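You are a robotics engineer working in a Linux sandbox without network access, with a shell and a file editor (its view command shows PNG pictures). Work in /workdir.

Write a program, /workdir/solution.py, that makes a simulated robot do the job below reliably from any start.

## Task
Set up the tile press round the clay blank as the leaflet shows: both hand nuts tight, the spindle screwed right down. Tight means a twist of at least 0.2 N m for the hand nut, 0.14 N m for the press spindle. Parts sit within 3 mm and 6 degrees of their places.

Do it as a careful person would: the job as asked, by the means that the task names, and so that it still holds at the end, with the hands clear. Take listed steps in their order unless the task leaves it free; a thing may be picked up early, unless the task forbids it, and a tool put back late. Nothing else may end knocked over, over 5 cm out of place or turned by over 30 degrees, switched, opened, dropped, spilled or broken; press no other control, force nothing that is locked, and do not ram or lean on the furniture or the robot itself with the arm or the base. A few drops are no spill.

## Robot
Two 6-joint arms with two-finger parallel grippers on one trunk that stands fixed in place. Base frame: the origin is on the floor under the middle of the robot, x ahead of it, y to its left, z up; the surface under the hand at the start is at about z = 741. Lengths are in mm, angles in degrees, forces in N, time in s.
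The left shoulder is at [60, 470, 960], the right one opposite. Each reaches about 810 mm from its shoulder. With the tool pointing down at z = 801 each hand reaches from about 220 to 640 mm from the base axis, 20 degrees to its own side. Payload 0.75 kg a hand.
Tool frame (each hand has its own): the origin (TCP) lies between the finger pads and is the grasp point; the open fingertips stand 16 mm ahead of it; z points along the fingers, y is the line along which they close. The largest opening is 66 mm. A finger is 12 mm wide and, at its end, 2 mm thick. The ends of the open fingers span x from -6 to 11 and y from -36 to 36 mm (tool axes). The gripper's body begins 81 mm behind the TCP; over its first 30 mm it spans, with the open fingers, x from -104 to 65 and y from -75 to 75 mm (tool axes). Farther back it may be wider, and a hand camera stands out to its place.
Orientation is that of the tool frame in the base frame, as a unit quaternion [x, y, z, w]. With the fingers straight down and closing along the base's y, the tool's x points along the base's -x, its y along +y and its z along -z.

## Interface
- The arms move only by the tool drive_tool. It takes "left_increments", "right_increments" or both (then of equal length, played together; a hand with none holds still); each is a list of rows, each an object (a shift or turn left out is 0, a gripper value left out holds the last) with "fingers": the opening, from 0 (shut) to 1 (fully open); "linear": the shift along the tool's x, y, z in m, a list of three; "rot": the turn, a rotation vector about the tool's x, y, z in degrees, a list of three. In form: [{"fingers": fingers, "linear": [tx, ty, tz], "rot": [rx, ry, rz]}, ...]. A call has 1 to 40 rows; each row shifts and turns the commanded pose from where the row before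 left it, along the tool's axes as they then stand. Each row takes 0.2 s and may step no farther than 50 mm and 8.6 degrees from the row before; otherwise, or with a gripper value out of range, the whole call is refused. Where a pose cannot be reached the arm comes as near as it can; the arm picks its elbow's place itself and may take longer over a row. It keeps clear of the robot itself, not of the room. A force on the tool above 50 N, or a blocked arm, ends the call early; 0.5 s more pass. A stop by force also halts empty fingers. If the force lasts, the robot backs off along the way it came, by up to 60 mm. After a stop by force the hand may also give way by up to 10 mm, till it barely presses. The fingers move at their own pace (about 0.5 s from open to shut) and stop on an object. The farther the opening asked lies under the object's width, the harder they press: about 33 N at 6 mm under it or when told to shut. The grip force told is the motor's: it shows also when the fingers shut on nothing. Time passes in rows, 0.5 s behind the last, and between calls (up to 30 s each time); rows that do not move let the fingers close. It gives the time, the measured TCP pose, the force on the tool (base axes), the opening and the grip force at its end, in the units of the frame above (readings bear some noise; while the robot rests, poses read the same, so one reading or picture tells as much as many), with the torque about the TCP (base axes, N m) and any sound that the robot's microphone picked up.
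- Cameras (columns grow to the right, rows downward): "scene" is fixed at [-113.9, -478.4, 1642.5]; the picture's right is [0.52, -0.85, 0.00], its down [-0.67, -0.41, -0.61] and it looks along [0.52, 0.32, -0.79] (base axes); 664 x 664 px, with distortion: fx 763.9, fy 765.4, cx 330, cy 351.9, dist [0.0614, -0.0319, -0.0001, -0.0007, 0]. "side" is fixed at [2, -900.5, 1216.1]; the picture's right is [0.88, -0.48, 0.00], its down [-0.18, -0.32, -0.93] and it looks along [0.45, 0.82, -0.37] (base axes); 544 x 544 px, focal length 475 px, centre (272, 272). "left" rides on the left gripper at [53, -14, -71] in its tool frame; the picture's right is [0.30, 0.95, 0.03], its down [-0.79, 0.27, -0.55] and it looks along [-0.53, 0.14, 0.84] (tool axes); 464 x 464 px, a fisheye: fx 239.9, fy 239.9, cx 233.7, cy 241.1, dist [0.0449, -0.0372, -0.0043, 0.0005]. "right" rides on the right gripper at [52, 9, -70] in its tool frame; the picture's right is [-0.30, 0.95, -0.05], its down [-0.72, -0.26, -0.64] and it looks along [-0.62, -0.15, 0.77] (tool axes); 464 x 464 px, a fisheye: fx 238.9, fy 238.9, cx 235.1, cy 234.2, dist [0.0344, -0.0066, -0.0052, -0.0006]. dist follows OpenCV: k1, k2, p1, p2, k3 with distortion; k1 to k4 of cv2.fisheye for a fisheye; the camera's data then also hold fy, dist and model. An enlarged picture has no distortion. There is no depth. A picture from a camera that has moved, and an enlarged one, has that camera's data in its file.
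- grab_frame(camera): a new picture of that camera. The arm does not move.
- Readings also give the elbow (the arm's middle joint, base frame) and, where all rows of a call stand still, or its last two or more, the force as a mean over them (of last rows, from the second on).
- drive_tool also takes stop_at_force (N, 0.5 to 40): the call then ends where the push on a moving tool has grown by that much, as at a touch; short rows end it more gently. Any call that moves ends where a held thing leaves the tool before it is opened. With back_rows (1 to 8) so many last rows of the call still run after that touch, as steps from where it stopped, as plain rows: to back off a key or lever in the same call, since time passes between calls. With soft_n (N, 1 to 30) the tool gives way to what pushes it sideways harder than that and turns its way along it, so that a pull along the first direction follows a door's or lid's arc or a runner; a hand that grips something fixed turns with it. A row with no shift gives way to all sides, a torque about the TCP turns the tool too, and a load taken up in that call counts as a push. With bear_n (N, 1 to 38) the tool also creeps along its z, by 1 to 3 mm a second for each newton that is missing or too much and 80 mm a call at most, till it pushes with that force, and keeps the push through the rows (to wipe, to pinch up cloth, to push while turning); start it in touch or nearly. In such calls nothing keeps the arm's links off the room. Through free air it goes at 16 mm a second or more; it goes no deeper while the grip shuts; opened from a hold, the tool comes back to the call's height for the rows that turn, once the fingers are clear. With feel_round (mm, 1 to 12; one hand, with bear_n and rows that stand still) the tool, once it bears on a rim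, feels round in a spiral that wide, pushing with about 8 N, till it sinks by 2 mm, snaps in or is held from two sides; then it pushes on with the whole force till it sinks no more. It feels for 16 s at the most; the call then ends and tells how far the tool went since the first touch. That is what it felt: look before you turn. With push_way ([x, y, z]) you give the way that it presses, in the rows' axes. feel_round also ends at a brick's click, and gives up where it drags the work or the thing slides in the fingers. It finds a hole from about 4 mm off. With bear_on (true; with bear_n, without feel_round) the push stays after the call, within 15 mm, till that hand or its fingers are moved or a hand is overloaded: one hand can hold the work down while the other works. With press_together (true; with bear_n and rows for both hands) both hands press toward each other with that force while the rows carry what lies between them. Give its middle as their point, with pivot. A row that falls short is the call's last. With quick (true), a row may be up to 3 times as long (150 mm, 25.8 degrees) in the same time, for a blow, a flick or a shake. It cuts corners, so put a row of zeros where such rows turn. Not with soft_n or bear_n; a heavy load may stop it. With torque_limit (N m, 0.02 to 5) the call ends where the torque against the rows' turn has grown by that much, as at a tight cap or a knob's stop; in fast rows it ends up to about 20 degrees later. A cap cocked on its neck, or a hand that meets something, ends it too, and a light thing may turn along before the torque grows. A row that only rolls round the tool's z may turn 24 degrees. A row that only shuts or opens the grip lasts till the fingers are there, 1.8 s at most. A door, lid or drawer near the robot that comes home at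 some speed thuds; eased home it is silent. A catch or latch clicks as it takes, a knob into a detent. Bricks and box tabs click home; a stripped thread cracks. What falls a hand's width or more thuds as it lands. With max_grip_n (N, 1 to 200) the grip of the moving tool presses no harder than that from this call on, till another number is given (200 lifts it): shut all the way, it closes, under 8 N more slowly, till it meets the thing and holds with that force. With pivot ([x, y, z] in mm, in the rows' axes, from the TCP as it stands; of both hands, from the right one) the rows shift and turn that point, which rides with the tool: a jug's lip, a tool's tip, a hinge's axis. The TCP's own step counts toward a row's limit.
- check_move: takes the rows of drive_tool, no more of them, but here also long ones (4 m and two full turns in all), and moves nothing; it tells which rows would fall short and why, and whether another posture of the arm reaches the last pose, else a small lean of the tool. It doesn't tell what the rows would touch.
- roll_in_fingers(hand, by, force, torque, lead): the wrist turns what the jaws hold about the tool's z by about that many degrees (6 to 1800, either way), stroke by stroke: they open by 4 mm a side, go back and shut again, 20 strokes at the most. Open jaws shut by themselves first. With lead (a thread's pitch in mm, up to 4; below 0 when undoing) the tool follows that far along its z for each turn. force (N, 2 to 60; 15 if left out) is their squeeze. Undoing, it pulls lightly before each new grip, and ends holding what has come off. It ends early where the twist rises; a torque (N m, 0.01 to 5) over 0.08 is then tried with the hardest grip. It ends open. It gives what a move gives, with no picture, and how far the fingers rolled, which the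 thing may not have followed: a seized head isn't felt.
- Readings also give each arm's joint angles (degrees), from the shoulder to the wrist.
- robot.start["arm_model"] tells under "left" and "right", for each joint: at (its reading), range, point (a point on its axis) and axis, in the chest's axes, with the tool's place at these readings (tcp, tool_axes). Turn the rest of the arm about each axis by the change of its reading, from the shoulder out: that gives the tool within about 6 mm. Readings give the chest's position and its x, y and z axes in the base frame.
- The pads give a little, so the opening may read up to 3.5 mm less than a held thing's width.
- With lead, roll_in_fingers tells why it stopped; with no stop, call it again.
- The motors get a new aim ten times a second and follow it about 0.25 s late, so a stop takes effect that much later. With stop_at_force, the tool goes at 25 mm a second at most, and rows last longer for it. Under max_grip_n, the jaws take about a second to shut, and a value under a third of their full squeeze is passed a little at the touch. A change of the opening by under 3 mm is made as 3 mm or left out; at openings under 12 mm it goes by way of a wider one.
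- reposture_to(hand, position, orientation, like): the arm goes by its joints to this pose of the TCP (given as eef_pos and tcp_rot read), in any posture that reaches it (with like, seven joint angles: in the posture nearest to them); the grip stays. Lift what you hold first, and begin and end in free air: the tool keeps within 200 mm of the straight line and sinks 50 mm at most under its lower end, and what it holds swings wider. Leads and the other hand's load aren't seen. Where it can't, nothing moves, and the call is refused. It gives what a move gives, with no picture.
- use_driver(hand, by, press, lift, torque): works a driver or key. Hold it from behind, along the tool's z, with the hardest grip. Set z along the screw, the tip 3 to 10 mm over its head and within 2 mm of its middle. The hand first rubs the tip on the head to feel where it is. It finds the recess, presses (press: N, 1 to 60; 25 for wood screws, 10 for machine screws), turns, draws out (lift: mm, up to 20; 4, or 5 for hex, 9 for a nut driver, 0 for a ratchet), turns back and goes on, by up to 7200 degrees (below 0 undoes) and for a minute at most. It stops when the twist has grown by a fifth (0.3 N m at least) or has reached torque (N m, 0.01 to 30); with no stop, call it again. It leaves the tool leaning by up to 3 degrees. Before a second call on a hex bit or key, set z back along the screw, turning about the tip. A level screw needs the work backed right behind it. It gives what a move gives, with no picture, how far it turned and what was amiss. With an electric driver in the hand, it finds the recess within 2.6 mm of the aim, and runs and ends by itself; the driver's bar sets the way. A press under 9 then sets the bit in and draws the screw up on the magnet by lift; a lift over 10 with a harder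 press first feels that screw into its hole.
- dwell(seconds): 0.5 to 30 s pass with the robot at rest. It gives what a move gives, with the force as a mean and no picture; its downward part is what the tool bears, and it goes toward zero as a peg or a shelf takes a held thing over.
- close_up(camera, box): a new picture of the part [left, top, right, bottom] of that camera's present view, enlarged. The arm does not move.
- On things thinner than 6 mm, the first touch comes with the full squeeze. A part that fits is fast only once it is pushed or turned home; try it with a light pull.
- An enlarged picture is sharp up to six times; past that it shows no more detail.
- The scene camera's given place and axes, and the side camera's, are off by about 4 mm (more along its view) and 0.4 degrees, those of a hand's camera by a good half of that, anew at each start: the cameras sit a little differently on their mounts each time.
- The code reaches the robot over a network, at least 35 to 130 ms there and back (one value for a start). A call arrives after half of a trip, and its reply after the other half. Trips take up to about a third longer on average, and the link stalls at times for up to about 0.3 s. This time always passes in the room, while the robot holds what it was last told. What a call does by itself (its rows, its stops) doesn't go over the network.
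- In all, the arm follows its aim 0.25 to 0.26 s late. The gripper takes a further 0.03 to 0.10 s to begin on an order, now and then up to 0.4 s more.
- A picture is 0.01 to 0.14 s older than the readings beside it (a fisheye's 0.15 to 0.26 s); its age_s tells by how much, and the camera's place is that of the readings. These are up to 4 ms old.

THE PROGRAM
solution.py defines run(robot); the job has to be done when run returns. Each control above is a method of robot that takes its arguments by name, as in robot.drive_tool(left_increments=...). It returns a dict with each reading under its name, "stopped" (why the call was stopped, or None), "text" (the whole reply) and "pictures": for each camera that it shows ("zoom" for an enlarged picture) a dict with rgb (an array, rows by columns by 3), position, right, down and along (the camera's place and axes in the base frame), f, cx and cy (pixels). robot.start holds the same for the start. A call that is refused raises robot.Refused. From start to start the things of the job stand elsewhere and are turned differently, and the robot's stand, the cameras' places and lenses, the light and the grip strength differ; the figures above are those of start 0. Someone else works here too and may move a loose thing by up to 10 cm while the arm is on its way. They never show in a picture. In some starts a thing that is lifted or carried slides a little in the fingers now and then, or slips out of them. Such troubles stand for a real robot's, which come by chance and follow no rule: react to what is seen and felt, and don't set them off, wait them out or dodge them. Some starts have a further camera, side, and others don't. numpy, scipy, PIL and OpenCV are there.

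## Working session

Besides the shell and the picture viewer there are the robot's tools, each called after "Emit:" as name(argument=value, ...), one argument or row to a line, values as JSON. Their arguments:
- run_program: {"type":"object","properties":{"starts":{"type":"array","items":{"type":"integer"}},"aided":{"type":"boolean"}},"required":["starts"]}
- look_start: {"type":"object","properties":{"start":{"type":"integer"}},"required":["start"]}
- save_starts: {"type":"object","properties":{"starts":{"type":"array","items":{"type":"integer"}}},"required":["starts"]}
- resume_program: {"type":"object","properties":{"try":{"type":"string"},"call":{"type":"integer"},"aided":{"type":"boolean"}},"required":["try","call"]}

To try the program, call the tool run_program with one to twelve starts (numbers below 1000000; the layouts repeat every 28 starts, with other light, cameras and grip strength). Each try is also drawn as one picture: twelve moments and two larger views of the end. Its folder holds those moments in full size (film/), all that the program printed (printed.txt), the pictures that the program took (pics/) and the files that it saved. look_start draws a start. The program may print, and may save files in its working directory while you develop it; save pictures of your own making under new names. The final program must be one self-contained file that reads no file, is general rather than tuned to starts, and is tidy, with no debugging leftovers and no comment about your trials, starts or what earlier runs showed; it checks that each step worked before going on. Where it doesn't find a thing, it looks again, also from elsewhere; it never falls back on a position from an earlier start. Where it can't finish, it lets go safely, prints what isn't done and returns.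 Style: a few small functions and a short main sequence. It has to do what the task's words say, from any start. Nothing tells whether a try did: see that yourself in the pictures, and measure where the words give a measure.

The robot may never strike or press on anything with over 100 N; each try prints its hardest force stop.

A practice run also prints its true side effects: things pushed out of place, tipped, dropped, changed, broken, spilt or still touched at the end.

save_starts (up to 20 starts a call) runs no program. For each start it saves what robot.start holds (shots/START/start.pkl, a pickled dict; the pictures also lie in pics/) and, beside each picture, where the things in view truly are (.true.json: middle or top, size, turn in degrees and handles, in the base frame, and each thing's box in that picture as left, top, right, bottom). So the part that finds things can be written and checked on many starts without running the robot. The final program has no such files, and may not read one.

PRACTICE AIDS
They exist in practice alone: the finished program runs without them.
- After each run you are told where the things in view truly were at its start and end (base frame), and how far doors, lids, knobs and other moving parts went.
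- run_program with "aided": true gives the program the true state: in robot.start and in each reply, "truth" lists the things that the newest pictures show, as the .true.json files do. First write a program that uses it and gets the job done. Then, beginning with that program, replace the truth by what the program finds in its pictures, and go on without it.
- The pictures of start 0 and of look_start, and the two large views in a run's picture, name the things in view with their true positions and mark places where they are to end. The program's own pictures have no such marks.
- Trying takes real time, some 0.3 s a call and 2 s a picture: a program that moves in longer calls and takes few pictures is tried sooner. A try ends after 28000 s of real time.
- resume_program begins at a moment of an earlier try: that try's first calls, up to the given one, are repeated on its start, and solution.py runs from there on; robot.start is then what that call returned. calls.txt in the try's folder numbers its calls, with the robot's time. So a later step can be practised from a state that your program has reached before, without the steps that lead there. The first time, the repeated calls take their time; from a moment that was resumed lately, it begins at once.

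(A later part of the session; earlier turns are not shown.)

```bash
cd /workdir && cat src/60_detect.py src/70_bench.py
```

```text
# ---------------------------------------------------------------- finding things

CORNER, FAR_CORNER, CELL = np.array([140.0, -620.0]), np.array([860.0, 680.0]), 2.0
GROUND = ground_grid(CORNER, FAR_CORNER, CELL, 0)
FLAT_SLACK = (10, 10, 1.5, 0.3, 0.3, 10)


def cells(points):
    """The index into a map of the ground for each point."""
    index = ((points[..., :2] - CORNER) / CELL + 0.5).astype(np.int32)
    return np.clip(index[..., 0], 0, GROUND.shape[0] - 1), np.clip(index[..., 1], 0, GROUND.shape[1] - 1)


def footprint(points):
    corners = cv2.convexHull(np.stack(cells(points)[::-1], -1))
    return cv2.fillConvexPoly(np.zeros(GROUND.shape[:2], np.uint8), corners, 1) > 0


def grown(area, margin):
    disc = cv2.getStructuringElement(cv2.MORPH_ELLIPSE, (2 * int(margin / CELL) + 1,) * 2)
    return cv2.dilate(area.astype(np.float32), disc).astype(area.dtype)


def top_view(views, z):
    """The views joined into one from above, sharp at this height, in colours relative to the table's."""
    grid, total, weights = GROUND + Z * z, np.full(GROUND.shape, -5e-7), 1e-7
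    for view in views:
        rgb, seen = view.colours(grid)
        colours, steep = np.log(rgb + np.float32(8)), unit(view.eye - grid)[..., 2]
        below = colours[seen & (steep > 0.65) & (abs(grid[..., 0] - 450) < 200) & (abs(grid[..., 1] - 80) < 420)]
        if len(below) > 500:
            table = np.median(below[below[:, 2] >= np.median(below[:, 2])], 0)
            weight = (steep ** 12 * cv2.blur(np.float32(~grown(~seen, 10)), (7, 7)))[..., None]
            total, weights = total + (colours - table) * weight, weights + weight
    return np.float32(total / weights @ np.array([[1 / 3, 1, 0], [1 / 3, -1, 1], [1 / 3, 0, -1]]))


def edge_maps(top):
    """For eight directions of an edge, how clearly the top view shows one."""
    down, across = (cv2.Sobel(top, cv2.CV_32F, *way) / 8 for way in ((0, 1), (1, 0)))
    for angle in np.radians(np.arange(8, dtype=np.float32) * 22.5):
        c, s = np.cos(angle), np.sin(angle)
        strength = np.maximum(norm(across * c - down * s, axis=2) - norm(down * c + across * s, axis=2), 0)
        yield cv2.blur(cv2.dilate(strength ** 2 / (strength ** 2 + 0.025 ** 2), np.ones((3, 3))), (3, 3))


def pattern_mean(maps, offsets):
    """For each cell, the mean of the maps' values, each taken at its offset from that cell."""
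    total = np.zeros(GROUND.shape[:2], np.float32)
    for values, offset in zip(maps, offsets):
        total += np.roll(values, -np.round(offset[:2] / CELL).astype(int), (0, 1))
    return total / len(offsets)


def proposals(part, rest, views, table, allowed):
    """The poses at which the part, lying this way, best matches the top view, each with its match in colour."""
    level = np.median(part.shape.visible(rest, Z * 1e4)[0][:, 2])
    top, (colour, spread) = top_view(views, table + level), COLOURS[part.kind]
    edges, alike = list(edge_maps(top)), np.float32(np.exp(-0.5 * (((top - colour) / spread) ** 2).sum(2)))
    bulk = skin(max(part.shape.pieces, key=lambda piece: ConvexHull(piece).volume), 6)
    inner = apply(rest, 0.75 * bulk + 0.25 * bulk.mean(0))[::len(bulk) // 30 + 1]
    angles = np.arange(0, 360 / len(part.twins) if tilt(rest) < 1 else 360, min(10, 700 / np.ptp(part.shape.points)))
    scores, hues = [], []
    for angle in angles:
        points, ways, _ = part.shape.visible(spin(angle) @ rest, Z * 1e4)
        use = np.flatnonzero((abs(ways[:, 2]) < 0.7) & (abs(points[:, 2] - level) < 25))
        use = use[::len(use) // 90 + 1]
        outline = pattern_mean([edges[round(heading(way) / 22.5) % 8] for way in ways[use]], points[use])
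        hues.append(pattern_mean(repeat(alike), apply(spin(angle), inner)))
        scores.append(hues[-1] * outline ** 2 * allowed)
    scores = np.array(scores)
    for _ in range(4 if tilt(rest) < 1 else 12):
        k, *cell = np.unravel_index(scores.argmax(), scores.shape)
        yield pose(GROUND[tuple(cell)] + Z * table) @ spin(angles[k]) @ rest, hues[k][tuple(cell)]
        similar = np.cos(np.radians(angles - angles[k])) > (-2 if tilt(rest) < 1 else 0.9)
        scores[similar[:, None, None] & (norm(GROUND - GROUND[tuple(cell)], axis=2) < 16)] = 0


def facing(views, point, count=4):
    """The views that show this point best."""
    seen = [v for v in views if v.contains(v.project(point), 25)[0] and not hidden(point[None], v.eye, v.fingers(), -3)[0]]
    return sorted(seen, key=lambda view: norm(view.eye - point))[:count]


def settle_on_table(part, views, frame, reach, blockers=()):
    """The pose of a part that lies on the table within reach of this pose, and the share of its edges found."""
    centre, steps = pose(apply(frame, part.shape.middle)), np.linspace(-reach, reach, 19)
    turned = [centre @ spin(k * 120 / np.ptp(part.shape.points)) @ inv(centre) @ frame for k in range(-2, 3)]
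    frame = slide(views, part.shape, turned, box(steps, steps, [0]), blockers)
    return fit(views, part.alone, frame, FLAT_SLACK, 3, blockers)


def table_area(top):
    """Where the table is: within the long straight edges at which the darker floor ends."""
    area, slope = np.ones(GROUND.shape[:2], bool), np.stack(np.gradient(cv2.blur(top[..., 0], (3, 3))), -1)
    for inward in (0, 90):
        rises = []
        for angle in np.arange(inward - 20, inward + 20, 0.5):
            normal = turn(Z * angle)[:, 0]
            depth = np.int32((GROUND @ normal + 1200) / CELL)
            rise = np.bincount(depth.ravel(), (np.clip(slope @ normal[:2], -0.1, 0.1) * np.clip(2 * top[..., 0] + 2.2, 0, 1)).ravel())
            rises.append((rise.max(), depth > rise.argmax()))
        rise, inside = max(rises, key=lambda found: found[0])
        DEBUG[inward] = rise  #DEV
        area &= inside | (rise < 4)
    return area


def detect(part, rests, views, table, allowed, others=()):
    """The part's likeliest pose within the allowed area, and how sure it is."""
    blockers, best = [solid for other in others for solid in other.solids], (None, 0.0)
    for other in others:
        allowed = allowed & ~footprint(other.points)
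    for rest in rests:
        for frame, hue in proposals(part, rest, views, table, allowed):
            near = facing(views, apply(frame, part.shape.middle))
            if near:
                frame, score = settle_on_table(part, near, frame, 9, blockers)
                DEBUG.setdefault("cand", []).append((part.kind, frame, score, hue))  #DEV
                best = max(best, (frame, score * min(1.0, 2 * hue)), key=lambda found: found[1])
    return best


def measure_scale(parts, views):
    """The parts' true scale and the table's height, from where the parts seem to be in each view."""
    sights = []
    for part in parts:
        found = [(*fit([view], part.alone, part.frame, (20, 20, 20, 0.3, 0.3, 3), 8), view.eye) for view in views]
        found = sorted(found, key=lambda item: -item[1] / norm(item[2] - part.middle))[:6]
        sights.append([(eye, frame[:3, 3] - eye) for frame, _, eye in found])
    eyes, rays = np.moveaxis(sights, 2, 0)
    ratios = np.arange(0.9, 1.1, 0.001)
    places = eyes + ratios[:, None, None, None] * rays
    best = norm(places - np.median(places, 2, keepdims=True), axis=3).sum((1, 2)).argmin()
    DEBUG["scale"] = places[best][0], 0  #DEV
    return parts[0].scale * ratios[best], np.median(places[best, ..., 2])


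# ---------------------------------------------------------------- the workbench

# Where the left hand looks from: place, turn about the upright, lean about x and y. The right hand mirrors it.
LOOKOUTS = [(330, 300, 990, 0, 0, 0), (520, 320, 990, 40, 0, -12), (500, 200, 960, -150, 0, 0), (520, 40, 980, -70, -18, -18),
            (400, 90, 940, -90, 0, 0), (300, 40, 980, 30, -15, 12), (400, 200, 930, 100, 10, -18)]
LOOSE = ["base", "crossbar", "punch", "mould", "pin holder", "clay", "spindle holder", "die", "nut", "nut", "spindle"]
SURE = 0.38


def lookouts(arm, twist=0):
    for x, y, z, yaw, roll, pitch in LOOKOUTS:
        yield pose((x, y * arm.sign, z), turn((roll * arm.sign, pitch, 0))) @ spin(yaw * arm.sign + twist) @ DOWN


def around(points, margin):
    return (points[::5, None] + box(*[(-margin, margin)] * 2, [0])).reshape(-1, 3)


class Bench:
    """All that is known of the table and the things on it."""

    def __init__(self, robot):
        self.robot, self.arms = robot, [Arm(robot, side) for side in ("left", "right")]
        self.parts, self.table, self.scale, self.chance = [], NOMINAL_TABLE, 0.96, np.random.default_rng(0)
        self.area, self.clutter = np.ones(GROUND.shape[:2], bool), np.full(GROUND.shape[:2], 135, np.float32)

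    def all(self, kind):
        return [part for part in self.parts if part.kind == kind]

    @property
    def base(self):
        return self.parts[0]

    def heights(self, skip=()):
        """A map of how high things stand over the table."""
        result = self.clutter.copy()
        for part in self.parts:
            for piece in part.shape.pieces if part not in skip else []:
                corners = apply(part.frame, piece)
                result = np.maximum(result, footprint(corners) * np.float32(corners[:, 2].max() - self.table))
        return result

    def solids(self, skip=()):
        return [solid for part in self.parts if part not in skip for solid in part.solids]

    def travel(self, arm, goal):
        """Takes the hand and its load up, across over all that is in the way, and down to the goal."""
        other = self.arms[arm is self.arms[0]]
        if norm(gap(goal, arm.rest_pose())) > 1 and norm(gap(other.rest_pose(), other.tool())[:3]) > 40:
            self.travel(other, other.rest_pose())
        points = arm.hand_points(float(arm.value("opening")))
        if arm.load:
            points = np.r_[points, apply(arm.hold, arm.load.shape.points)]
        start, goal = arm.tool(), arm.within_reach(goal)
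        route, heights = arm.route(start, goal), grown(self.heights([arm.load]), 24) + self.table + 20
        levels = np.array([f[2, 3] + (heights[cells(apply(f, points))] - apply(f, points)[:, 2]).max() for f in route])
        levels[[0, -1]] = np.maximum(levels[[0, -1]], (start[2, 3], goal[2, 3]))
        steps = np.maximum(abs(np.subtract.outer(*[np.arange(len(route))] * 2)) - 1, 0)
        levels = (levels - 16 * steps).max(1)
        levels = np.minimum(np.maximum.accumulate(levels), np.maximum.accumulate(levels[::-1])[::-1])
        route = [shift(z=z - frame[2, 3]) @ frame for z, frame in zip(levels, route)]
        arm.go(straight(start, route[0], 22) + route[1:] + straight(route[-1], goal, 18))

    def tour(self, twist=0):
        """Pictures of the whole table from both hands."""
        views = []
        for arm in self.arms:
            for frame in lookouts(arm, twist):
                if arm.leeway(frame) > 0:
                    self.travel(arm, frame)
                    views.append(arm.look())
                    arm.calibrated = arm.calibrated or calibrate_camera(arm.look(apply(arm.tool(), FINGERTIPS)))
        DEBUG.get("tour", lambda v: None)(views)  #DEV
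        return views

    def survey(self):
        """Calibrates the arms and finds all things, with further tours till all are found."""
        views = []
        for twist in (0, 60, -60):
            views += self.tour(twist)
            self.table = calibrate_arms(self.arms, views)
            top = top_view(views, self.table)
            self.area = table_area(top)
            for _ in range(2):
                self.scale, self.table = measure_scale(self.find_all(LOOSE[:2], views, 0), views)
            found = self.find_all(LOOSE, views, SURE)
            if sum(part.kind != "spindle holder" for part in found) == len(LOOSE) - 1:
                return self.take_stock(found, top)
        raise Trouble("not all parts of the press were found")

    def find_all(self, kinds, views, least):
        found = []
        for kind in kinds:
            part = Part(kind, self.scale)
            part.frame, score = detect(part, part.rests, views, self.table, grown(self.area, 14), found)
            log("found", kind, score)  #DEV
            found += [part] * bool(score > least)
        return found

    def take_stock(self, found, top):
        """Notes the parts, the pins in their holder, and whatever else lies on the table."""
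        self.parts = found
        holder = self.all("pin holder")[0]
        self.parts += [Part("pin", self.scale, holder.frame @ pose(self.scale * place)) for place in PINS_IN_HOLDER]
        strange = self.area & ((abs(top[..., 1:]).max(2) > 0.16) | (top[..., 0] < -1.0))
        for part in self.parts:
            strange &= ~grown(footprint(part.points), 22)
        strange = ~grown(~grown(~grown(~strange, 8), 60), 50)
        self.clutter = np.float32(50 * strange)

    def group(self, part):
        """The parts that are fitted to a picture as one with this one, the leading one first."""
        if part is self.base or part.place is not None:
            return [self.base] + [other for other in self.parts if other.place is not None]
        holder = self.all("pin holder")[0]
        rack = [holder] + [pin for pin in self.all("pin") if norm(pin.middle - holder.middle) < 30 and tilt(pin.frame) < 15
                           and all(pin is not arm.load for arm in self.arms)]
        return rack if part in rack else [part]

    def locate(self, view, part, reach=12):
        """Brings the pose of a part on the table, and of those that go with it, up to date. Tells how sure it is."""
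        group = self.group(part)
        if view.arm.load:
            view.arm.load.frame = view.tool @ view.arm.hold
        lead, blockers = group[0], self.solids(group)
        members = [(other.shape, inv(lead.frame) @ other.frame) for other in group]
        guesses = [lead.frame] + ([settle_on_table(lead, [view], lead.frame, reach, blockers)[0]] if reach else [])
        frame, score = best_of([fit([view], members, levelled(guess), (10, 10, 3, 0.3, 0.3, 10), 2.5, blockers) for guess in guesses], 0.03)
        log("locate", part.kind, score, gap(frame, lead.frame))  #DEV
        snap("locate " + part.kind, view, (members, frame, blockers))  #DEV
        if score > SURE:
            for other, (_, local) in zip(group, members):
                other.frame = frame @ local
        return score

    def overlook(self, point):
        """Two pictures of the surroundings of a point, from the nearer hand."""
        arm, views = self.arms[bool(point[1] < 0)], []
        arm.grip(WIDE_OPEN)
        for side in (-1, 1):
            axes = spin(heading(point - arm.shoulder) + 40 * side) @ spin(8, Y) @ DOWN
            self.travel(arm, pose((point[0], point[1], self.table + 190)) @ axes @ shift(45))
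            views.append(arm.look())
        return views

    def search(self, part):
        """Finds a part again that is not where it was thought to be: first nearby, then on the whole table."""
        group, views = self.group(part), self.overlook(part.middle)
        lead, others = group[0], [other for other in self.parts if other not in group]
        for radius in (150, 2000):
            views += self.tour() if radius > 150 else []
            allowed = grown(self.area, 14) & (norm((GROUND - lead.middle)[..., :2], axis=2) < radius)
            frame, score = detect(lead, lead.rests, views, self.table, allowed, others)
            log("search", lead.kind, radius, score)  #DEV
            if score > SURE:
                snap("search", views[0], (lead.alone, frame, []))  #DEV
                alike = [frame @ twin for twin in lead.twins] if tilt(frame) < 6 else [frame]
                change = min(alike, key=lambda found: norm(gap(found, lead.frame)[3:])) @ inv(lead.frame)
                for other in group:
                    other.frame = change @ other.frame
                return
        raise Lost(f"the {part.kind} is nowhere to be seen")
```

```bash
cd /workdir && cat src/75_plan.py src/80_handle.py
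```

```text
# ---------------------------------------------------------------- choosing grasps

NEVER, PER_MOVE, BACK_OF_TABLE = 1e3, 0.7, 600
SPOTS = box(range(230, 580, 15), range(-330, 480, 15), [0])


def opening_for(width):
    return min(WIDE_OPEN, width + 12)


def leaning(tools):
    return np.degrees(np.arccos(np.clip(-tools[..., 2, 2], -1, 1)))


def crowding(bench, part):
    """Maps of the heights of all other things, with ever wider margins round them."""
    heights = bench.heights([part])
    return np.stack([grown(heights, margin) for margin in (2, 4, 8, 12)], -1)


def pose_costs(bench, arm, tools, opening, maps):
    """How awkward each of these tool poses is, from lean, reach and room round the hand; NEVER where it can't be."""
    costs, lean = np.full(len(tools), NEVER), leaning(tools)
    use = np.flatnonzero(lean < 63)
    leeway = np.minimum(arm.leeway(tools[use]), arm.leeway(shift(z=25) @ tools[use])) if len(use) else use
    use, leeway = use[leeway > 3], leeway[leeway > 3]
    hand = np.float32(arm.hand_points(opening))
    slack = np.float32(bench.table + 0.05 * (TIP[2, 3] - hand[:, 2]) - 1)
    for first in range(0, len(use), 500):
        batch = use[first:first + 500]
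        points = hand @ np.float32(tools[batch, :3, :3]).transpose(0, 2, 1) + np.float32(tools[batch, None, :3, 3])
        hits = (points[..., 2:] - slack[:, None] < maps[cells(points)]).any(1)
        costs[batch] = hits @ [NEVER, 1.0, 0.3, 0.1] + (lean[batch] / 60) ** 2
    costs[use] += 0.5 * np.clip(1 - leeway / 22, 0, 1)
    return costs


def grasp_costs(bench, part, frames):
    """For each pose of the part, each arm and each grasp, how awkward it is to take or leave it there."""
    (grasps, widths, firm), maps = part.grasps(bench.arms[0]), crowding(bench, part)
    costs = np.zeros((len(frames), 2, len(grasps)))
    for (k, arm), width in product(enumerate(bench.arms), set(widths)):
        tools = (np.array(frames)[:, None] @ grasps[widths == width]).reshape(-1, 4, 4)
        costs[:, k, widths == width] = pose_costs(bench, arm, tools, opening_for(width), maps).reshape(len(frames), -1)
    return costs + 0.3 * ~firm


def clearance(free):
    """A map of how far each free cell is from the nearest that is not."""
    return cv2.distanceTransform(free.astype(np.uint8), cv2.DIST_L2, 5) * CELL


def free_poses(bench, part, count, avoid):
    """A spread of poses in which the part could be laid on the table, the more the nearer to the robot's middle."""
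    room = clearance(bench.area & (bench.heights([part]) == 0) & (GROUND[..., 0] < BACK_OF_TABLE) & ~avoid)
    flat, found = part.lying(pose(axes=part.frame[:3, :3])), []
    for yaw in range(0, 360, 15):
        points = apply(spin(yaw) @ flat, part.shape.points)
        points = np.r_[points[ConvexHull(points[:, :2]).vertices], points[::10]]
        found += [(*spot[:2], yaw, gap_left) for spot, gap_left in zip(SPOTS, room[cells(SPOTS[:, None] + points)].min(1)) if gap_left > 12]
    found = np.reshape(found, (-1, 4))
    appeal = np.minimum(found[:, 3], 35) / (1 + (found[:, 1] / 150) ** 2)
    chosen = found[np.argsort(bench.chance.exponential(size=len(found)) / appeal)[:count]]
    return [shift(x, y, bench.table) @ spin(yaw) @ flat for x, y, yaw, _ in chosen]


def next_move(bench, part, goals, goal_costs, avoid=np.False_):
    """The first move (arm, grasp's number, pose, its number if it's a goal) on the easiest way of the part to any goal.
    The part is laid down on the way where that lets a hand take it better."""
    now = grasp_costs(bench, part, [part.frame])
    frames, costs = list(goals), goal_costs
    for count in (100, 400):
        if (now + costs).min() > (1.3 if count == 100 else 4):
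            stops = free_poses(bench, part, count, avoid)
            at_stops, onward = grasp_costs(bench, part, stops), goal_costs.min(0)
            for _ in range(2):
                via = at_stops + (at_stops + onward).min((1, 2), keepdims=True) + PER_MOVE
                onward = np.minimum(onward, via.min(0))
            frames, costs = frames + stops, np.concatenate([costs, via])
    k, arm, grasp = np.unravel_index((now + costs).argmin(), costs.shape)
    log("plan", part.kind, (now + costs).min(), "now", now[0, arm, grasp], "direct", (now + goal_costs).min(), "arm", arm, "goal" if k < len(goals) else "via", frames[k][:3, 3],  #DEV
        "lean", leaning(part.frame @ part.known_grasps[0][grasp]), leaning(frames[k] @ part.known_grasps[0][grasp]), "w", part.known_grasps[1][grasp])  #DEV
    if (now + costs).min() >= NEVER:
        raise Trouble(f"no hand can bring the {part.kind} to its place")
    return bench.arms[arm], grasp, frames[k], k if k < len(goals) else None


# ---------------------------------------------------------------- taking and leaving things

def reach_for(bench, arm, part, grasp, opening):
    """Brings the open fingers round a part, watching it on the way."""
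    arm.grip(opening)
    before = part.middle
    bench.travel(arm, shift(z=part.points[:, 2].max() - apply(part.frame @ grasp, TIP[:3, 3])[2] + 35) @ part.frame @ grasp)
    if bench.locate(arm.look(), part) < SURE or norm(part.middle - before) > 14:
        raise Trouble(f"the {part.kind} is not where it was")
    for height, tolerance in ((part.points[:, 2].max() - apply(part.frame @ grasp, TIP[:3, 3])[2] + 8, 3.0), (0, 1.5)):
        arm.lower(shift(z=height) @ part.frame @ grasp, tolerance)
        if bench.locate(arm.look(), part, 0) < 0.75 * SURE:
            raise Trouble(f"the {part.kind} has been moved")


def pick(bench, arm, part, number):
    """Takes a part with the grasp of that number, and lifts it clear."""
    grasp, width, _ = (column[number] for column in part.grasps(arm))
    reach_for(bench, arm, part, grasp, opening_for(width))
    log("pick", part.kind, "off", gap(part.frame @ grasp, arm.tool()))  #DEV
    hold = inv(arm.tool()) @ part.frame
    opening = arm.grip(0, SQUEEZE.get(part.kind, 200))
    log("gripped", opening, width, arm.value("finger_force"))  #DEV
    if not -4.5 < opening - width < 3:
        raise Trouble(f"the fingers did not get hold of the {part.kind}")
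    arm.load, arm.hold = part, shift(y=-(hold @ grasp @ TIP)[1, 3]) @ hold
    arm.line(shift(z=32) @ arm.tool(), 5)
    check_hold(arm)


def check_hold(arm):
    """Measures how the load sits in the fingers. It is taken to have slid only where the picture says so clearly."""
    part = arm.load
    view = arm.look(None if np.ptp(part.shape.points) > 85 else around(apply(arm.tool() @ arm.hold, part.shape.points), 18))
    start, axes, steps = view.tool @ arm.hold, view.tool[:3, :3], np.linspace(-7, 7, 21)
    frame, score = fit([view], part.alone, start, (0.7, 0.4, 0.3, 0.5, 0.5, 1.5), 1.2, axes=axes)
    turned = [view.tool @ TIP @ spin(angle, Y) @ inv(TIP) @ arm.hold for angle in range(-16, 17, 4)]
    slid = [fit([view], part.alone, slide([view], part.shape, [guess], box(steps, [0], steps) @ axes.T), (5, 0.5, 5, 1, 8, 2), 1.5, axes=axes)
            for guess in turned]
    other, other_score = max(slid, key=lambda found: found[1])
    log("hold", part.kind, score, gap(inv(view.tool) @ frame, arm.hold), other_score, gap(inv(view.tool) @ other, arm.hold))  #DEV
    snap("hold " + part.kind, view, (part.alone, frame, []), *[(part.alone, other, [])] * bool(other_score > score + 0.1))  #DEV
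    if other_score > score + 0.1:
        frame, score = other, other_score
    if score < 0.5 * SURE:
        raise Trouble(f"the {part.kind} has slipped in the fingers")
    arm.hold, part.frame = inv(view.tool) @ frame, frame


def let_go(arm, rise=45):
    """Opens the fingers a little and draws them up."""
    if arm.load:
        arm.load.frame, arm.load = arm.tool() @ arm.hold, None
    arm.grip(float(arm.value("opening")) + 13)
    arm.line(shift(z=rise) @ arm.tool(), 8)


def put(bench, arm, frame):
    """Lays the load on the table."""
    part = arm.load
    bench.travel(arm, shift(z=25) @ frame @ inv(arm.hold))
    check_hold(arm)
    arm.lower(shift(z=9) @ frame @ inv(arm.hold), 5.0)
    arm.line(shift(z=-3) @ frame @ inv(arm.hold), 4)
    let_go(arm)
    if bench.locate(arm.look(), part) < SURE:
        raise Trouble(f"the {part.kind} did not stay where it was laid")


def fetch(bench, part, goals, costs, avoid=np.False_):
    """Takes a part so that it can be brought to one of the goals. Gives the arm that holds it and the goal's number."""
    for _ in range(6):
        arm, grasp, frame, goal = next_move(bench, part, goals, costs, avoid)
        pick(bench, arm, part, grasp)
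        if goal is not None:
            return arm, goal
        put(bench, arm, frame)
    raise Trouble(f"the {part.kind} does not come to lie as a hand needs it")


def set_aside(bench, part, avoid):
    """Moves a part out of an area."""
    goals = free_poses(bench, part, 150, avoid)
    arm, goal = fetch(bench, part, goals, grasp_costs(bench, part, goals))
    put(bench, arm, goals[goal])


def empty_hand(bench, arm):
    """Lays down what the hand still holds, and draws it up clear of everything."""
    if arm.load and arm.value("opening") > 3:
        with suppress(Trouble):
            arm.line(shift(z=50) @ arm.tool(), 5)
            frames = free_poses(bench, arm.load, 300, np.False_)
            costs = pose_costs(bench, arm, np.array(frames) @ inv(arm.hold), opening_for(arm.value("opening")), crowding(bench, arm.load))
            put(bench, arm, frames[costs.argmin()])
    if arm.load or arm.tool()[2, 3] < bench.table + 190:
        let_go(arm, max(10, bench.table + 200 - arm.tool()[2, 3]))


def persist(step, bench, part, *details):
    """Does a step with a part. After any trouble it frees the hands, finds the part anew and tries again."""
    for _ in range(6):
        try:
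            return step(bench, part, *details)
        except Trouble as trouble:
            print(f"Trying again, as {trouble}.")
            log("TROUBLE", trouble)  #DEV
            DEBUG["truth"](bench, bench.arms[0], part.kind)  #DEV
        for arm in bench.arms:
            empty_hand(bench, arm)
        bench.search(part)
    raise Lost(f"there is no end of trouble with the {part.kind}")
```

```bash
cd /workdir && cat src/85_base.py src/88_press.py src/90_main.py; cat dev/hooks.py dev/build.sh
```

```text
# ---------------------------------------------------------------- bringing the base within reach
# Places and directions on the table are complex numbers here. Pulled by a post, the base follows like a trailer.

TRAIL, DRAG_STEP, DRAG_STEPS = 165.0, 10.0, 13
DRAG_WAYS = np.exp(1j * np.radians(ROUND))
PLATE = np.ravel(np.linspace(-100, 100, 11)[:, None] + 1j * np.linspace(-50, 50, 5))


def flat(vector):
    return complex(*vector[:2])


def spatial(places):
    return np.stack([np.real(places), np.imag(places), 0 * np.real(places)], -1)


def base_pose(bench, centre, axis):
    return shift(centre.real, centre.imag, bench.table) @ spin(np.angle(axis, deg=True))


def strain(bench, centres, axes):
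    """How hard it is, with the base standing so, to reach its threads with an upright hand and to bring it the pins."""
    spots = np.multiply.outer(axes, [POSTS[0], 0, POSTS[1]]) * bench.scale + centres[..., None]
    spans = np.array([abs(spots - flat(arm.shoulder)) + [0, 8, 0] for arm in bench.arms])
    fetching = [max(abs(flat(pin.middle - arm.shoulder)) for pin in bench.all("pin")) < 660 for arm in bench.arms]
    span, pins = spans.min(0).max(-1), spans[fetching][..., 1].min(0, initial=999)
    return np.maximum(span - 500, 0) / 70 + np.clip(span - 540, 0, 20) / 30 + 10 * (span > 560) + np.clip(pins - 580, 0, 100) / 25


def dragged(bench, centres, axes):
    """The base's centre and axis at each step of a drag in each direction, by the post that its axis points to."""
    posts, axes, steps = (centres + axes * POSTS[1] * bench.scale)[:, None], axes[:, None], []
    for _ in range(DRAG_STEPS):
        posts, axes = posts + DRAG_STEP * DRAG_WAYS, np.exp(1j * np.angle(axes * TRAIL * bench.scale + DRAG_STEP * DRAG_WAYS))
        steps.append((posts - axes * POSTS[1] * bench.scale, axes))
    return np.stack(steps, -1)


def plan_drags(bench, loose):
    """The drags, each as the base's poses on its way, that bring it within reach past the fewest loose parts."""
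    room = clearance(bench.area & (bench.heights([bench.base] + loose) == 0))
    tight = np.clip(1 - room / 25, 0, 1) ** 2
    tags = sum(grown(footprint(part.points), 14).astype(np.uint8) << k for k, part in enumerate(loose))
    centres, axes = np.array([flat(bench.base.middle)]), np.array([flat(bench.base.frame[:, 0])])
    costs, met, plans, best = np.zeros(1), np.zeros(1, np.uint8), [[]], (strain(bench, centres, axes)[0], [])
    for _ in range(4):
        centres, axes, costs, met, plans = np.tile(centres, 2), np.r_[axes, -axes], np.tile(costs, 2), np.tile(met, 2), plans * 2
        ways = dragged(bench, centres, axes)
        under = cells(spatial(np.complex64(ways[0, ..., None] + ways[1, ..., None] * PLATE * bench.scale)))
        pushed = (DRAG_WAYS / axes[:, None]).real < -0.3
        costs = (costs[:, None] + 1 + NEVER * pushed)[..., None] + np.cumsum(0.02 + tight[under].sum(-1) / 2, -1)
        met = met[:, None, None] | np.bitwise_or.accumulate(np.bitwise_or.reduce(tags[under], -1), -1)
        totals = costs + np.unpackbits(met[..., None], -1).sum(-1) + strain(bench, *ways)
        order = np.argsort(totals, None)
        coarse = np.c_[(ways[0].ravel() / 20).round(), (2 * ways[1].ravel() ** 2).round()][order]
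        keep = np.unravel_index(order[np.sort(np.unique(coarse, axis=0, return_index=True)[1])[:80]], totals.shape)
        plans = [plans[i] + [np.c_[(centres[i], axes[i]), ways[:, i, j, :k + 1]].T] for i, j, k in zip(*keep)]
        centres, axes, costs, met = ways[0][keep], ways[1][keep], costs[keep], met[keep]
        best = min(best, (totals.min(), plans[0]), key=lambda found: found[0])
    log("drags", best[0], [len(way) - 1 for way in best[1]])  #DEV
    return [[base_pose(bench, *state) for state in way] for way in best[1]]


def drag_grasp(bench, post, pull):
    """The arm and the grasp that suit best to pull the base by the post at this place."""
    grasps, widths, _ = bench.base.grasps(bench.arms[0])
    tools, maps = bench.base.frame @ grasps, crowding(bench, bench.base)
    slippery = (1 - (tools[:, :3, 1] @ unit(pull)) ** 2) * np.where(leaning(tools) < 28, 6, 1)
    costs = np.array([sum(pose_costs(bench, arm, pose(pull * share) @ tools, opening_for(widths[0]), maps) for share in (0, 0.5, 1))
                      for arm in bench.arms]) + slippery + NEVER * (norm((tools[:, :3, 3] - post)[:, :2], axis=1) > 40)
    arm, number = np.unravel_index(costs.argmin(), costs.shape)
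    log("drag grasp", costs.min(), arm, "lean", leaning(tools[number]), "along", tools[number, :3, 1] @ unit(pull), pull)  #DEV
    if costs.min() >= NEVER:
        raise Lost("no hand can pull the base within reach")
    return bench.arms[arm], grasps[number]


def drag_base(bench, base, way):
    """Pulls the base along a way by one of its posts."""
    post, end = (apply(frame, X * POSTS[1] * bench.scale) for frame in (way[0], way[-1]))
    pull = end - post + 10 * unit(end - post)
    arm, grasp = drag_grasp(bench, post, pull)
    reach_for(bench, arm, base, grasp, 36)
    if arm.grip(0) < 8:
        raise Trouble("the fingers did not get hold of the post")
    log("post", arm.value("opening"))  #DEV
    start = arm.tool()
    arm.line(pose(pull) @ start, 5)
    log("dragged", gap(arm.tool(), start), arm.value("opening"), arm.value("ft_force"))  #DEV
    arm.line(arm.tool())
    let_go(arm, 115)
    base.frame = way[-1]
    bench.search(base)
    log("drag error", gap(base.frame, way[-1]), "turn", gap(way[-1], way[0])[5])  #DEV


def hemmed_in(bench, part, frame):
    """Whether no hand could take the part with the base standing in this pose."""
    before, bench.base.frame = bench.base.frame, frame
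    cost = grasp_costs(bench, part, [part.frame]).min()
    bench.base.frame = before
    return cost > grasp_costs(bench, part, [part.frame]).min() + 1


def bring_base_within_reach(bench):
    """Drags the base to where an upright hand can turn its nuts and spindle, and first clears the way."""
    loose = [part for part in bench.parts[1:] if part.kind in GRIPS and part.kind != "pin"]
    for _ in range(16):
        drags = plan_drags(bench, loose)
        if not drags:
            return
        swept = np.any([footprint(apply(frame, bench.base.shape.points)) for way in drags for frame in way[1:]], 0)
        blocking = [part for part in loose if grown(swept, 12)[cells(part.points)].any() or hemmed_in(bench, part, drags[-1][-1])]
        if blocking:
            persist(set_aside, bench, min(blocking, key=lambda part: grasp_costs(bench, part, [part.frame]).min()), grown(swept, 30))
        else:
            persist(drag_base, bench, bench.base, drags[0])
    raise Lost("the base does not come within reach")


# ---------------------------------------------------------------- putting parts into the press

CLAY_DROP, FIRM_TWIST = 11.5, 0.4
# A thread's pitch, the part's height once it is screwed down, and the twist in N m at which it is tight.
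THREADS = {"nut": (1.25, 111.3, 0.2), "spindle": (1.5, 74.5, 0.14)}


def seat_costs(bench, part, places):
    """How awkward each grasp is at these places in the press. The camera is to see the base and the spindle's tip."""
    grasps, _, firm = part.grasps(bench.arms[0])
    outward = (places[:, None] @ grasps)[:, None, :, 0, 0] * np.sign(places[0, 0, 3])
    aslant = abs(np.degrees(np.arcsin(grasps[:, 2, 0])) + 22) * (part.kind == "spindle")
    return grasp_costs(bench, part, bench.base.frame @ places) + NEVER * ~firm + 0.3 * np.maximum(outward, 0) + 0.1 * aslant


def press_home(bench, arm, place, depth):
    """Lets the load down into its fit, and feels for that where it lands on the rim. Tells whether it went in."""
    for options in ({"seconds": depth / 13 + 1.6}, {"feel_round": 4}):
        arm.bear(5, **options)
        log("felt", options, gap(inv(bench.base.frame) @ arm.tool() @ arm.hold, place), arm.value("ft_force"), DEBUG["said"](arm))  #DEV
        bench.locate(arm.look(), bench.base, 0)
        miss = gap(inv(bench.base.frame) @ arm.tool() @ arm.hold, place)
        log("seen", miss)  #DEV
        if miss[2] < min(3.5, 0.5 * depth) and norm(miss[:2]) < 5:
            return True
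    return False


def insert(bench, arm, place, depth):
    """Brings the load down to its place in the press, through a fit that begins depth above it."""
    def goal(height):
        return bench.base.frame @ shift(z=height) @ place @ inv(arm.hold)

    bench.travel(arm, goal(depth + 25))
    for _ in range(4):
        check_hold(arm)
        if bench.locate(arm.look(), bench.base) < 0.75 * SURE:
            raise Trouble("the press is not where it was")
        arm.lower(goal(depth + 6), 1.1)
        log("lined", depth, gap(inv(bench.base.frame) @ arm.tool() @ arm.hold, place), arm.value("ft_force"))  #DEV
        if arm.load.kind == "clay":
            return arm.line(goal(1), 4)
        if press_home(bench, arm, place, depth):
            return
        arm.line(shift(z=goal(depth + 25)[2, 3] - arm.tool()[2, 3]) @ arm.tool(), 5)
    raise Trouble(f"the {arm.load.kind} does not go in")


def mount(bench, part, x, z, entry):
    """Puts a part in its place in the press and sees that it stays there."""
    drop = CLAY_DROP * (part.kind == "clay")
    places = pose(bench.scale * (X * x + Z * (z + drop))) @ np.array(part.twins)
    arm, goal = fetch(bench, part, bench.base.frame @ places, seat_costs(bench, part, places))
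    insert(bench, arm, places[goal], bench.scale * (entry - z - drop))
    let_go(arm)
    place, view = shift(z=-bench.scale * drop) @ places[goal], arm.look()
    bench.locate(view, bench.base, 6)
    frame, score = fit([view], part.alone, bench.base.frame @ place, (2, 2, 3, 2, 2, 10), 3, bench.solids([part]))
    log("mounted", part.kind, score, gap(inv(bench.base.frame) @ frame, place))  #DEV
    snap("mounted", view, (part.alone, frame, bench.solids([part])))  #DEV
    if score < 0.5 * SURE or norm(gap(frame, bench.base.frame @ place)[:3]) > 5:
        raise Trouble(f"the {part.kind} does not sit in its place")
    part.place, part.frame = place, bench.base.frame @ place


# ---------------------------------------------------------------- screwing

def wound_back(arm, part):
    """The upright grasp on a nut or knob that leaves the wrist the longest stroke."""
    grasp = shift(z=GRIPS[part.kind][0][1] * part.scale) @ DOWN @ shift(-0.5, 0, -TIP[2, 3])
    return min((twin @ grasp for twin in part.twins), key=lambda way: (arm.solve(part.frame @ way)[5] - LOW_STOP[5] - 8) % 360)


def take_knob(bench, arm, part):
    """Winds the wrist back and sets the open fingers round a nut or knob on its thread."""
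    grasp = wound_back(arm, part)
    arm.roll(arm.solve(part.frame @ grasp)[5] - arm.joints()[5])
    view = arm.look()
    if bench.locate(view, bench.base, 0) < 0.75 * SURE:
        raise Trouble("the press is not where it was")
    frame, score = fit([view], part.alone, part.frame, (1, 1, 1, 0.3, 0.3, 15), 3)
    log("knob", score, gap(frame, part.frame), "hand", gap(arm.tool(), frame @ grasp))  #DEV
    snap("knob", view, (part.alone, frame, []))  #DEV
    if norm(gap(frame @ grasp, arm.tool())[:3] * [1, 1, 0.7]) > 2:
        arm.lower(frame @ grasp, 1.8)


def stroke(arm, wanted):
    """Turns what is between the fingers: lightly while it runs free, then firmly and step by step up to the
    wanted twist. Gives the highest twist felt."""
    arm.grip(0, 14)
    if arm.roll(HIGH_STOP[5] - 8 - arm.joints()[5], torque_limit=0.12):
        return 0.0
    log("stop", arm.joints()[5], arm.value("wrist_torque"), DEBUG["said"](arm))  #DEV
    arm.grip(0)
    twists = [0.0]
    while max(twists) < wanted and len(twists) < 14 and arm.joints()[5] < HIGH_STOP[5] - 3:
        arm.roll(3)
        twists.append(arm.value("wrist_torque")[2])
    log("twists", np.array(twists), arm.value("opening"), DEBUG["said"](arm))  #DEV
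    return max(twists)


def screw(bench, part):
    """Turns a nut or the spindle down its thread till it is tight."""
    pitch, seat, tight = THREADS[part.kind]
    arm = min(bench.arms, key=lambda arm: norm(arm.shoulder - part.middle))
    opening, twist = GRIPS[part.kind][0][3] * part.scale + 15, 0.0
    arm.grip(opening)
    bench.travel(arm, shift(z=30) @ part.frame @ wound_back(arm, part))
    bench.locate(arm.look(), bench.base)
    for _ in range(12):
        take_knob(bench, arm, part)
        before, earlier = arm.joints()[5], twist
        twist = stroke(arm, FIRM_TWIST)
        turned, left = arm.joints()[5] - before, part.place[2, 3] - seat * part.scale
        log("stroke", turned, left, twist, arm.value("wrist_torque"), arm.value("ft_force"), arm.value("opening"))  #DEV
        part.place = shift(z=-min(pitch * turned / 360, left)) @ part.place @ spin(-turned)
        part.frame = bench.base.frame @ part.place
        arm.grip(opening)
        if left < 4 and (twist >= FIRM_TWIST or min(twist, earlier) > tight + 0.08):
            return arm.line(shift(z=35) @ arm.tool(), 8)
    raise Trouble(f"the {part.kind} does not get tight")


# ---------------------------------------------------------------- the job

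# The leaflet's steps: the part, its place along the base, its height there, and the height at which its fit begins.
STEPS = ([("pin", x, PIN_FOOT, PLATE_TOP) for x in HOLES]
         + [("die", 0, 20.8, 53.5), ("mould", 0, 30, 53.5), ("clay", 0, 34, 50), ("punch", 0, 45, 50), ("crossbar", 0, POST_TOP, STUD_TOP)]
         + [("nut", x, 119, STUD_TOP) for x in POSTS] + [("spindle", 0, 84.6, 115)])


def run(robot):
    bench, steps = Bench(robot), list(STEPS)
    DEBUG.get("begin", lambda b: None)(bench)  #DEV
    try:
        bench.survey()
        DEBUG["mark"](bench, "survey")  #DEV
        bring_base_within_reach(bench)
        while steps:
            kind, *seat = steps[0]
            DEBUG["mark"](bench, f"step {len(STEPS) - len(steps)} {kind}")  #DEV
            part = next(part for part in bench.all(kind) if part.place is None)
            persist(mount, bench, part, *seat)
            if kind in THREADS:
                persist(screw, bench, part)
            steps.pop(0)
        print("The press is set up.")
    except (Trouble, Lost, robot.Refused) as trouble:
        print(f"Given up, as {trouble}. Not done: {', '.join(step[0] for step in steps)}.")
        log("GIVEN UP", __import__("traceback").format_exc())  #DEV
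    for arm in sorted(bench.arms, key=lambda arm: arm.tool()[2, 3]):
        with suppress(Trouble, robot.Refused):
            empty_hand(bench, arm)
            bench.travel(arm, arm.rest_pose())

import pickle, traceback, time, os
def dev_begin(bench):
    robot=bench.robot
    LOGFILE.append(open('log.txt','w')); DEBUG['t']=lambda:max(a.reply['t'] for a in bench.arms); n=[0]; saved=[]
    def rec(v): return dict(side=v.arm.side,joints=v.joints,opening=v.opening,frame=v.frame,pic=dict(rgb=v.rgb,f=v.focal[0],fy=v.focal[1],cx=v.centre[0],cy=v.centre[1],model=None if v.fisheye is None else 'fisheye',dist=v.fisheye))
    def tour(views):
        saved.extend(rec(v) for v in views); pickle.dump(dict(start=robot.start,views=saved,brackets=[a.bracket for a in bench.arms]),open('survey.pkl','wb'))
    def snap_(tag,view,*groups):
        img=view.rgb[...,::-1].copy()
        for (members,frame,blockers),col in zip(groups,((0,255,0),(255,0,255))):
            for k,(sh,loc) in enumerate(members):
                b=list(blockers)+[s for j,(s2,l2) in enumerate(members) if j!=k for s in placed(s2.solids,frame@l2)]
                for p in view.outline(sh,frame@loc,b)[1]: cv2.circle(img,tuple(int(v) for v in p*16),10,col,-1,cv2.LINE_AA,4)
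        n[0]+=1; cv2.putText(img,f"{n[0]} {tag} t{int(DEBUG['t']())}",(4,16),0,.55,(0,255,255),1)
        cv2.imwrite(f's{n[0]:03d}.jpg',img,[cv2.IMWRITE_JPEG_QUALITY,88]); log('   snap',n[0])
        r=rec(view); r['pic']['rgb']=cv2.imencode('.jpg',view.rgb,[cv2.IMWRITE_JPEG_QUALITY,97])[1]
        with open('snaps.pkl','ab') as f: pickle.dump(dict(n=n[0],tag=tag,view=r,state=dev_state(bench)),f)
    def trace(a,rows):
        with open('trace.pkl','ab') as f: pickle.dump(dict(t=a.reply['t'],side=a.side,cmd=a.joints(a.aim),read=a.joints(),angles=a.value('joint angles'),force=a.value('ft_force'),rows=len(rows),who=[fr.name for fr in traceback.extract_stack()[-6:-2]],tip=apply(a.tool(),TIP[:3,3])),f)
    DEBUG.update(tour=tour,snap=snap_,trace=trace)
def dev_state(bench):
    return dict(t=DEBUG['t'](),table=bench.table,scale=bench.scale,parts=[(p.kind,p.frame,p.place) for p in bench.parts],arms=[{k:getattr(a,k) for k in('trim','bracket','ways','aim','hold')}|{'load':bench.parts.index(a.load) if a.load else None} for a in bench.arms])
def dev_mark(bench,tag):
    log('MARK',tag)
    with open('marks.pkl','ab') as f: pickle.dump((tag,dev_state(bench)|dict(area=np.packbits(bench.area),clutter=np.packbits(bench.clutter>0))),f)
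def dev_restore(bench,st):
    bench.table,bench.scale=st['table'],st['scale']; bench.parts=[]
    for k,f,pl in st['parts']: bench.parts.append(Part(k,bench.scale,f)); bench.parts[-1].place=pl
    if 'area' in st:
        un=lambda b:np.unpackbits(b)[:GROUND[...,0].size].reshape(GROUND.shape[:2])>0
        bench.area,bench.clutter=un(st['area']),np.float32(50*un(st['clutter']))
    for a,d in zip(bench.arms,st['arms']):
        a.__dict__.update(d); a.calibrated=True; a.load=None if d['load'] is None else bench.parts[d['load']]
def dev_truth(bench,arm,*names):
    if 'truth' not in bench.robot.start or not DEBUG.get('aided',1): return
    r=bench.robot.grab_frame(camera=arm.side)
    for t in r.get('truth',[]):
        if any(n in t['name'] and 'holder' not in t['name'] for n in names): log('   TRUTH',t['name'],t['centre'],t.get('yaw'),t.get('tilt'),t.get('foot_top_z'),{k:v for k,v in t.items() if k not in('name','centre','yaw','tilt','foot_top_z','size','box')})
def load_all(path):
    out=[]
    with open(path,'rb') as f:
        try:
            while True: out.append(pickle.load(f))
        except EOFError: return out
def dev_resume(robot,survey,*states):
    now=robot.start; robot.start=pickle.load(open(f'/workdir/runs/{survey}/survey.pkl','rb'))['start']
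    bench=Bench(robot); dev_begin(bench); pickle.dump(dict(start=robot.start,views=[]),open('survey.pkl','wb'))
    for a in bench.arms: a.reply=now
    for st in states: dev_restore(bench,st)
    return bench
def said(arm): return ' / '.join(l for l in arm.reply['text'].split('\n') if not l.startswith(('left_','right_','chest','t:')) and 'joints allow' not in l).replace('; the commanded pose is now the measured one','').replace('since the first touch','').replace('it sank and bears again, or is held from two sides','SANK').replace('stopped in row','row')
DEBUG['said']=said; DEBUG['truth']=dev_truth
def mark(run,tag): return [m[1] for m in load_all(f'/workdir/runs/{run}/marks.pkl') if m[0]==tag][-1]
DEBUG['mark']=dev_mark; DEBUG['begin']=dev_begin
#!/bin/bash
cd /workdir; cat src/*.py "$@" > solution.py; python3 -c "import ast;ast.parse(open('solution.py').read())"
```

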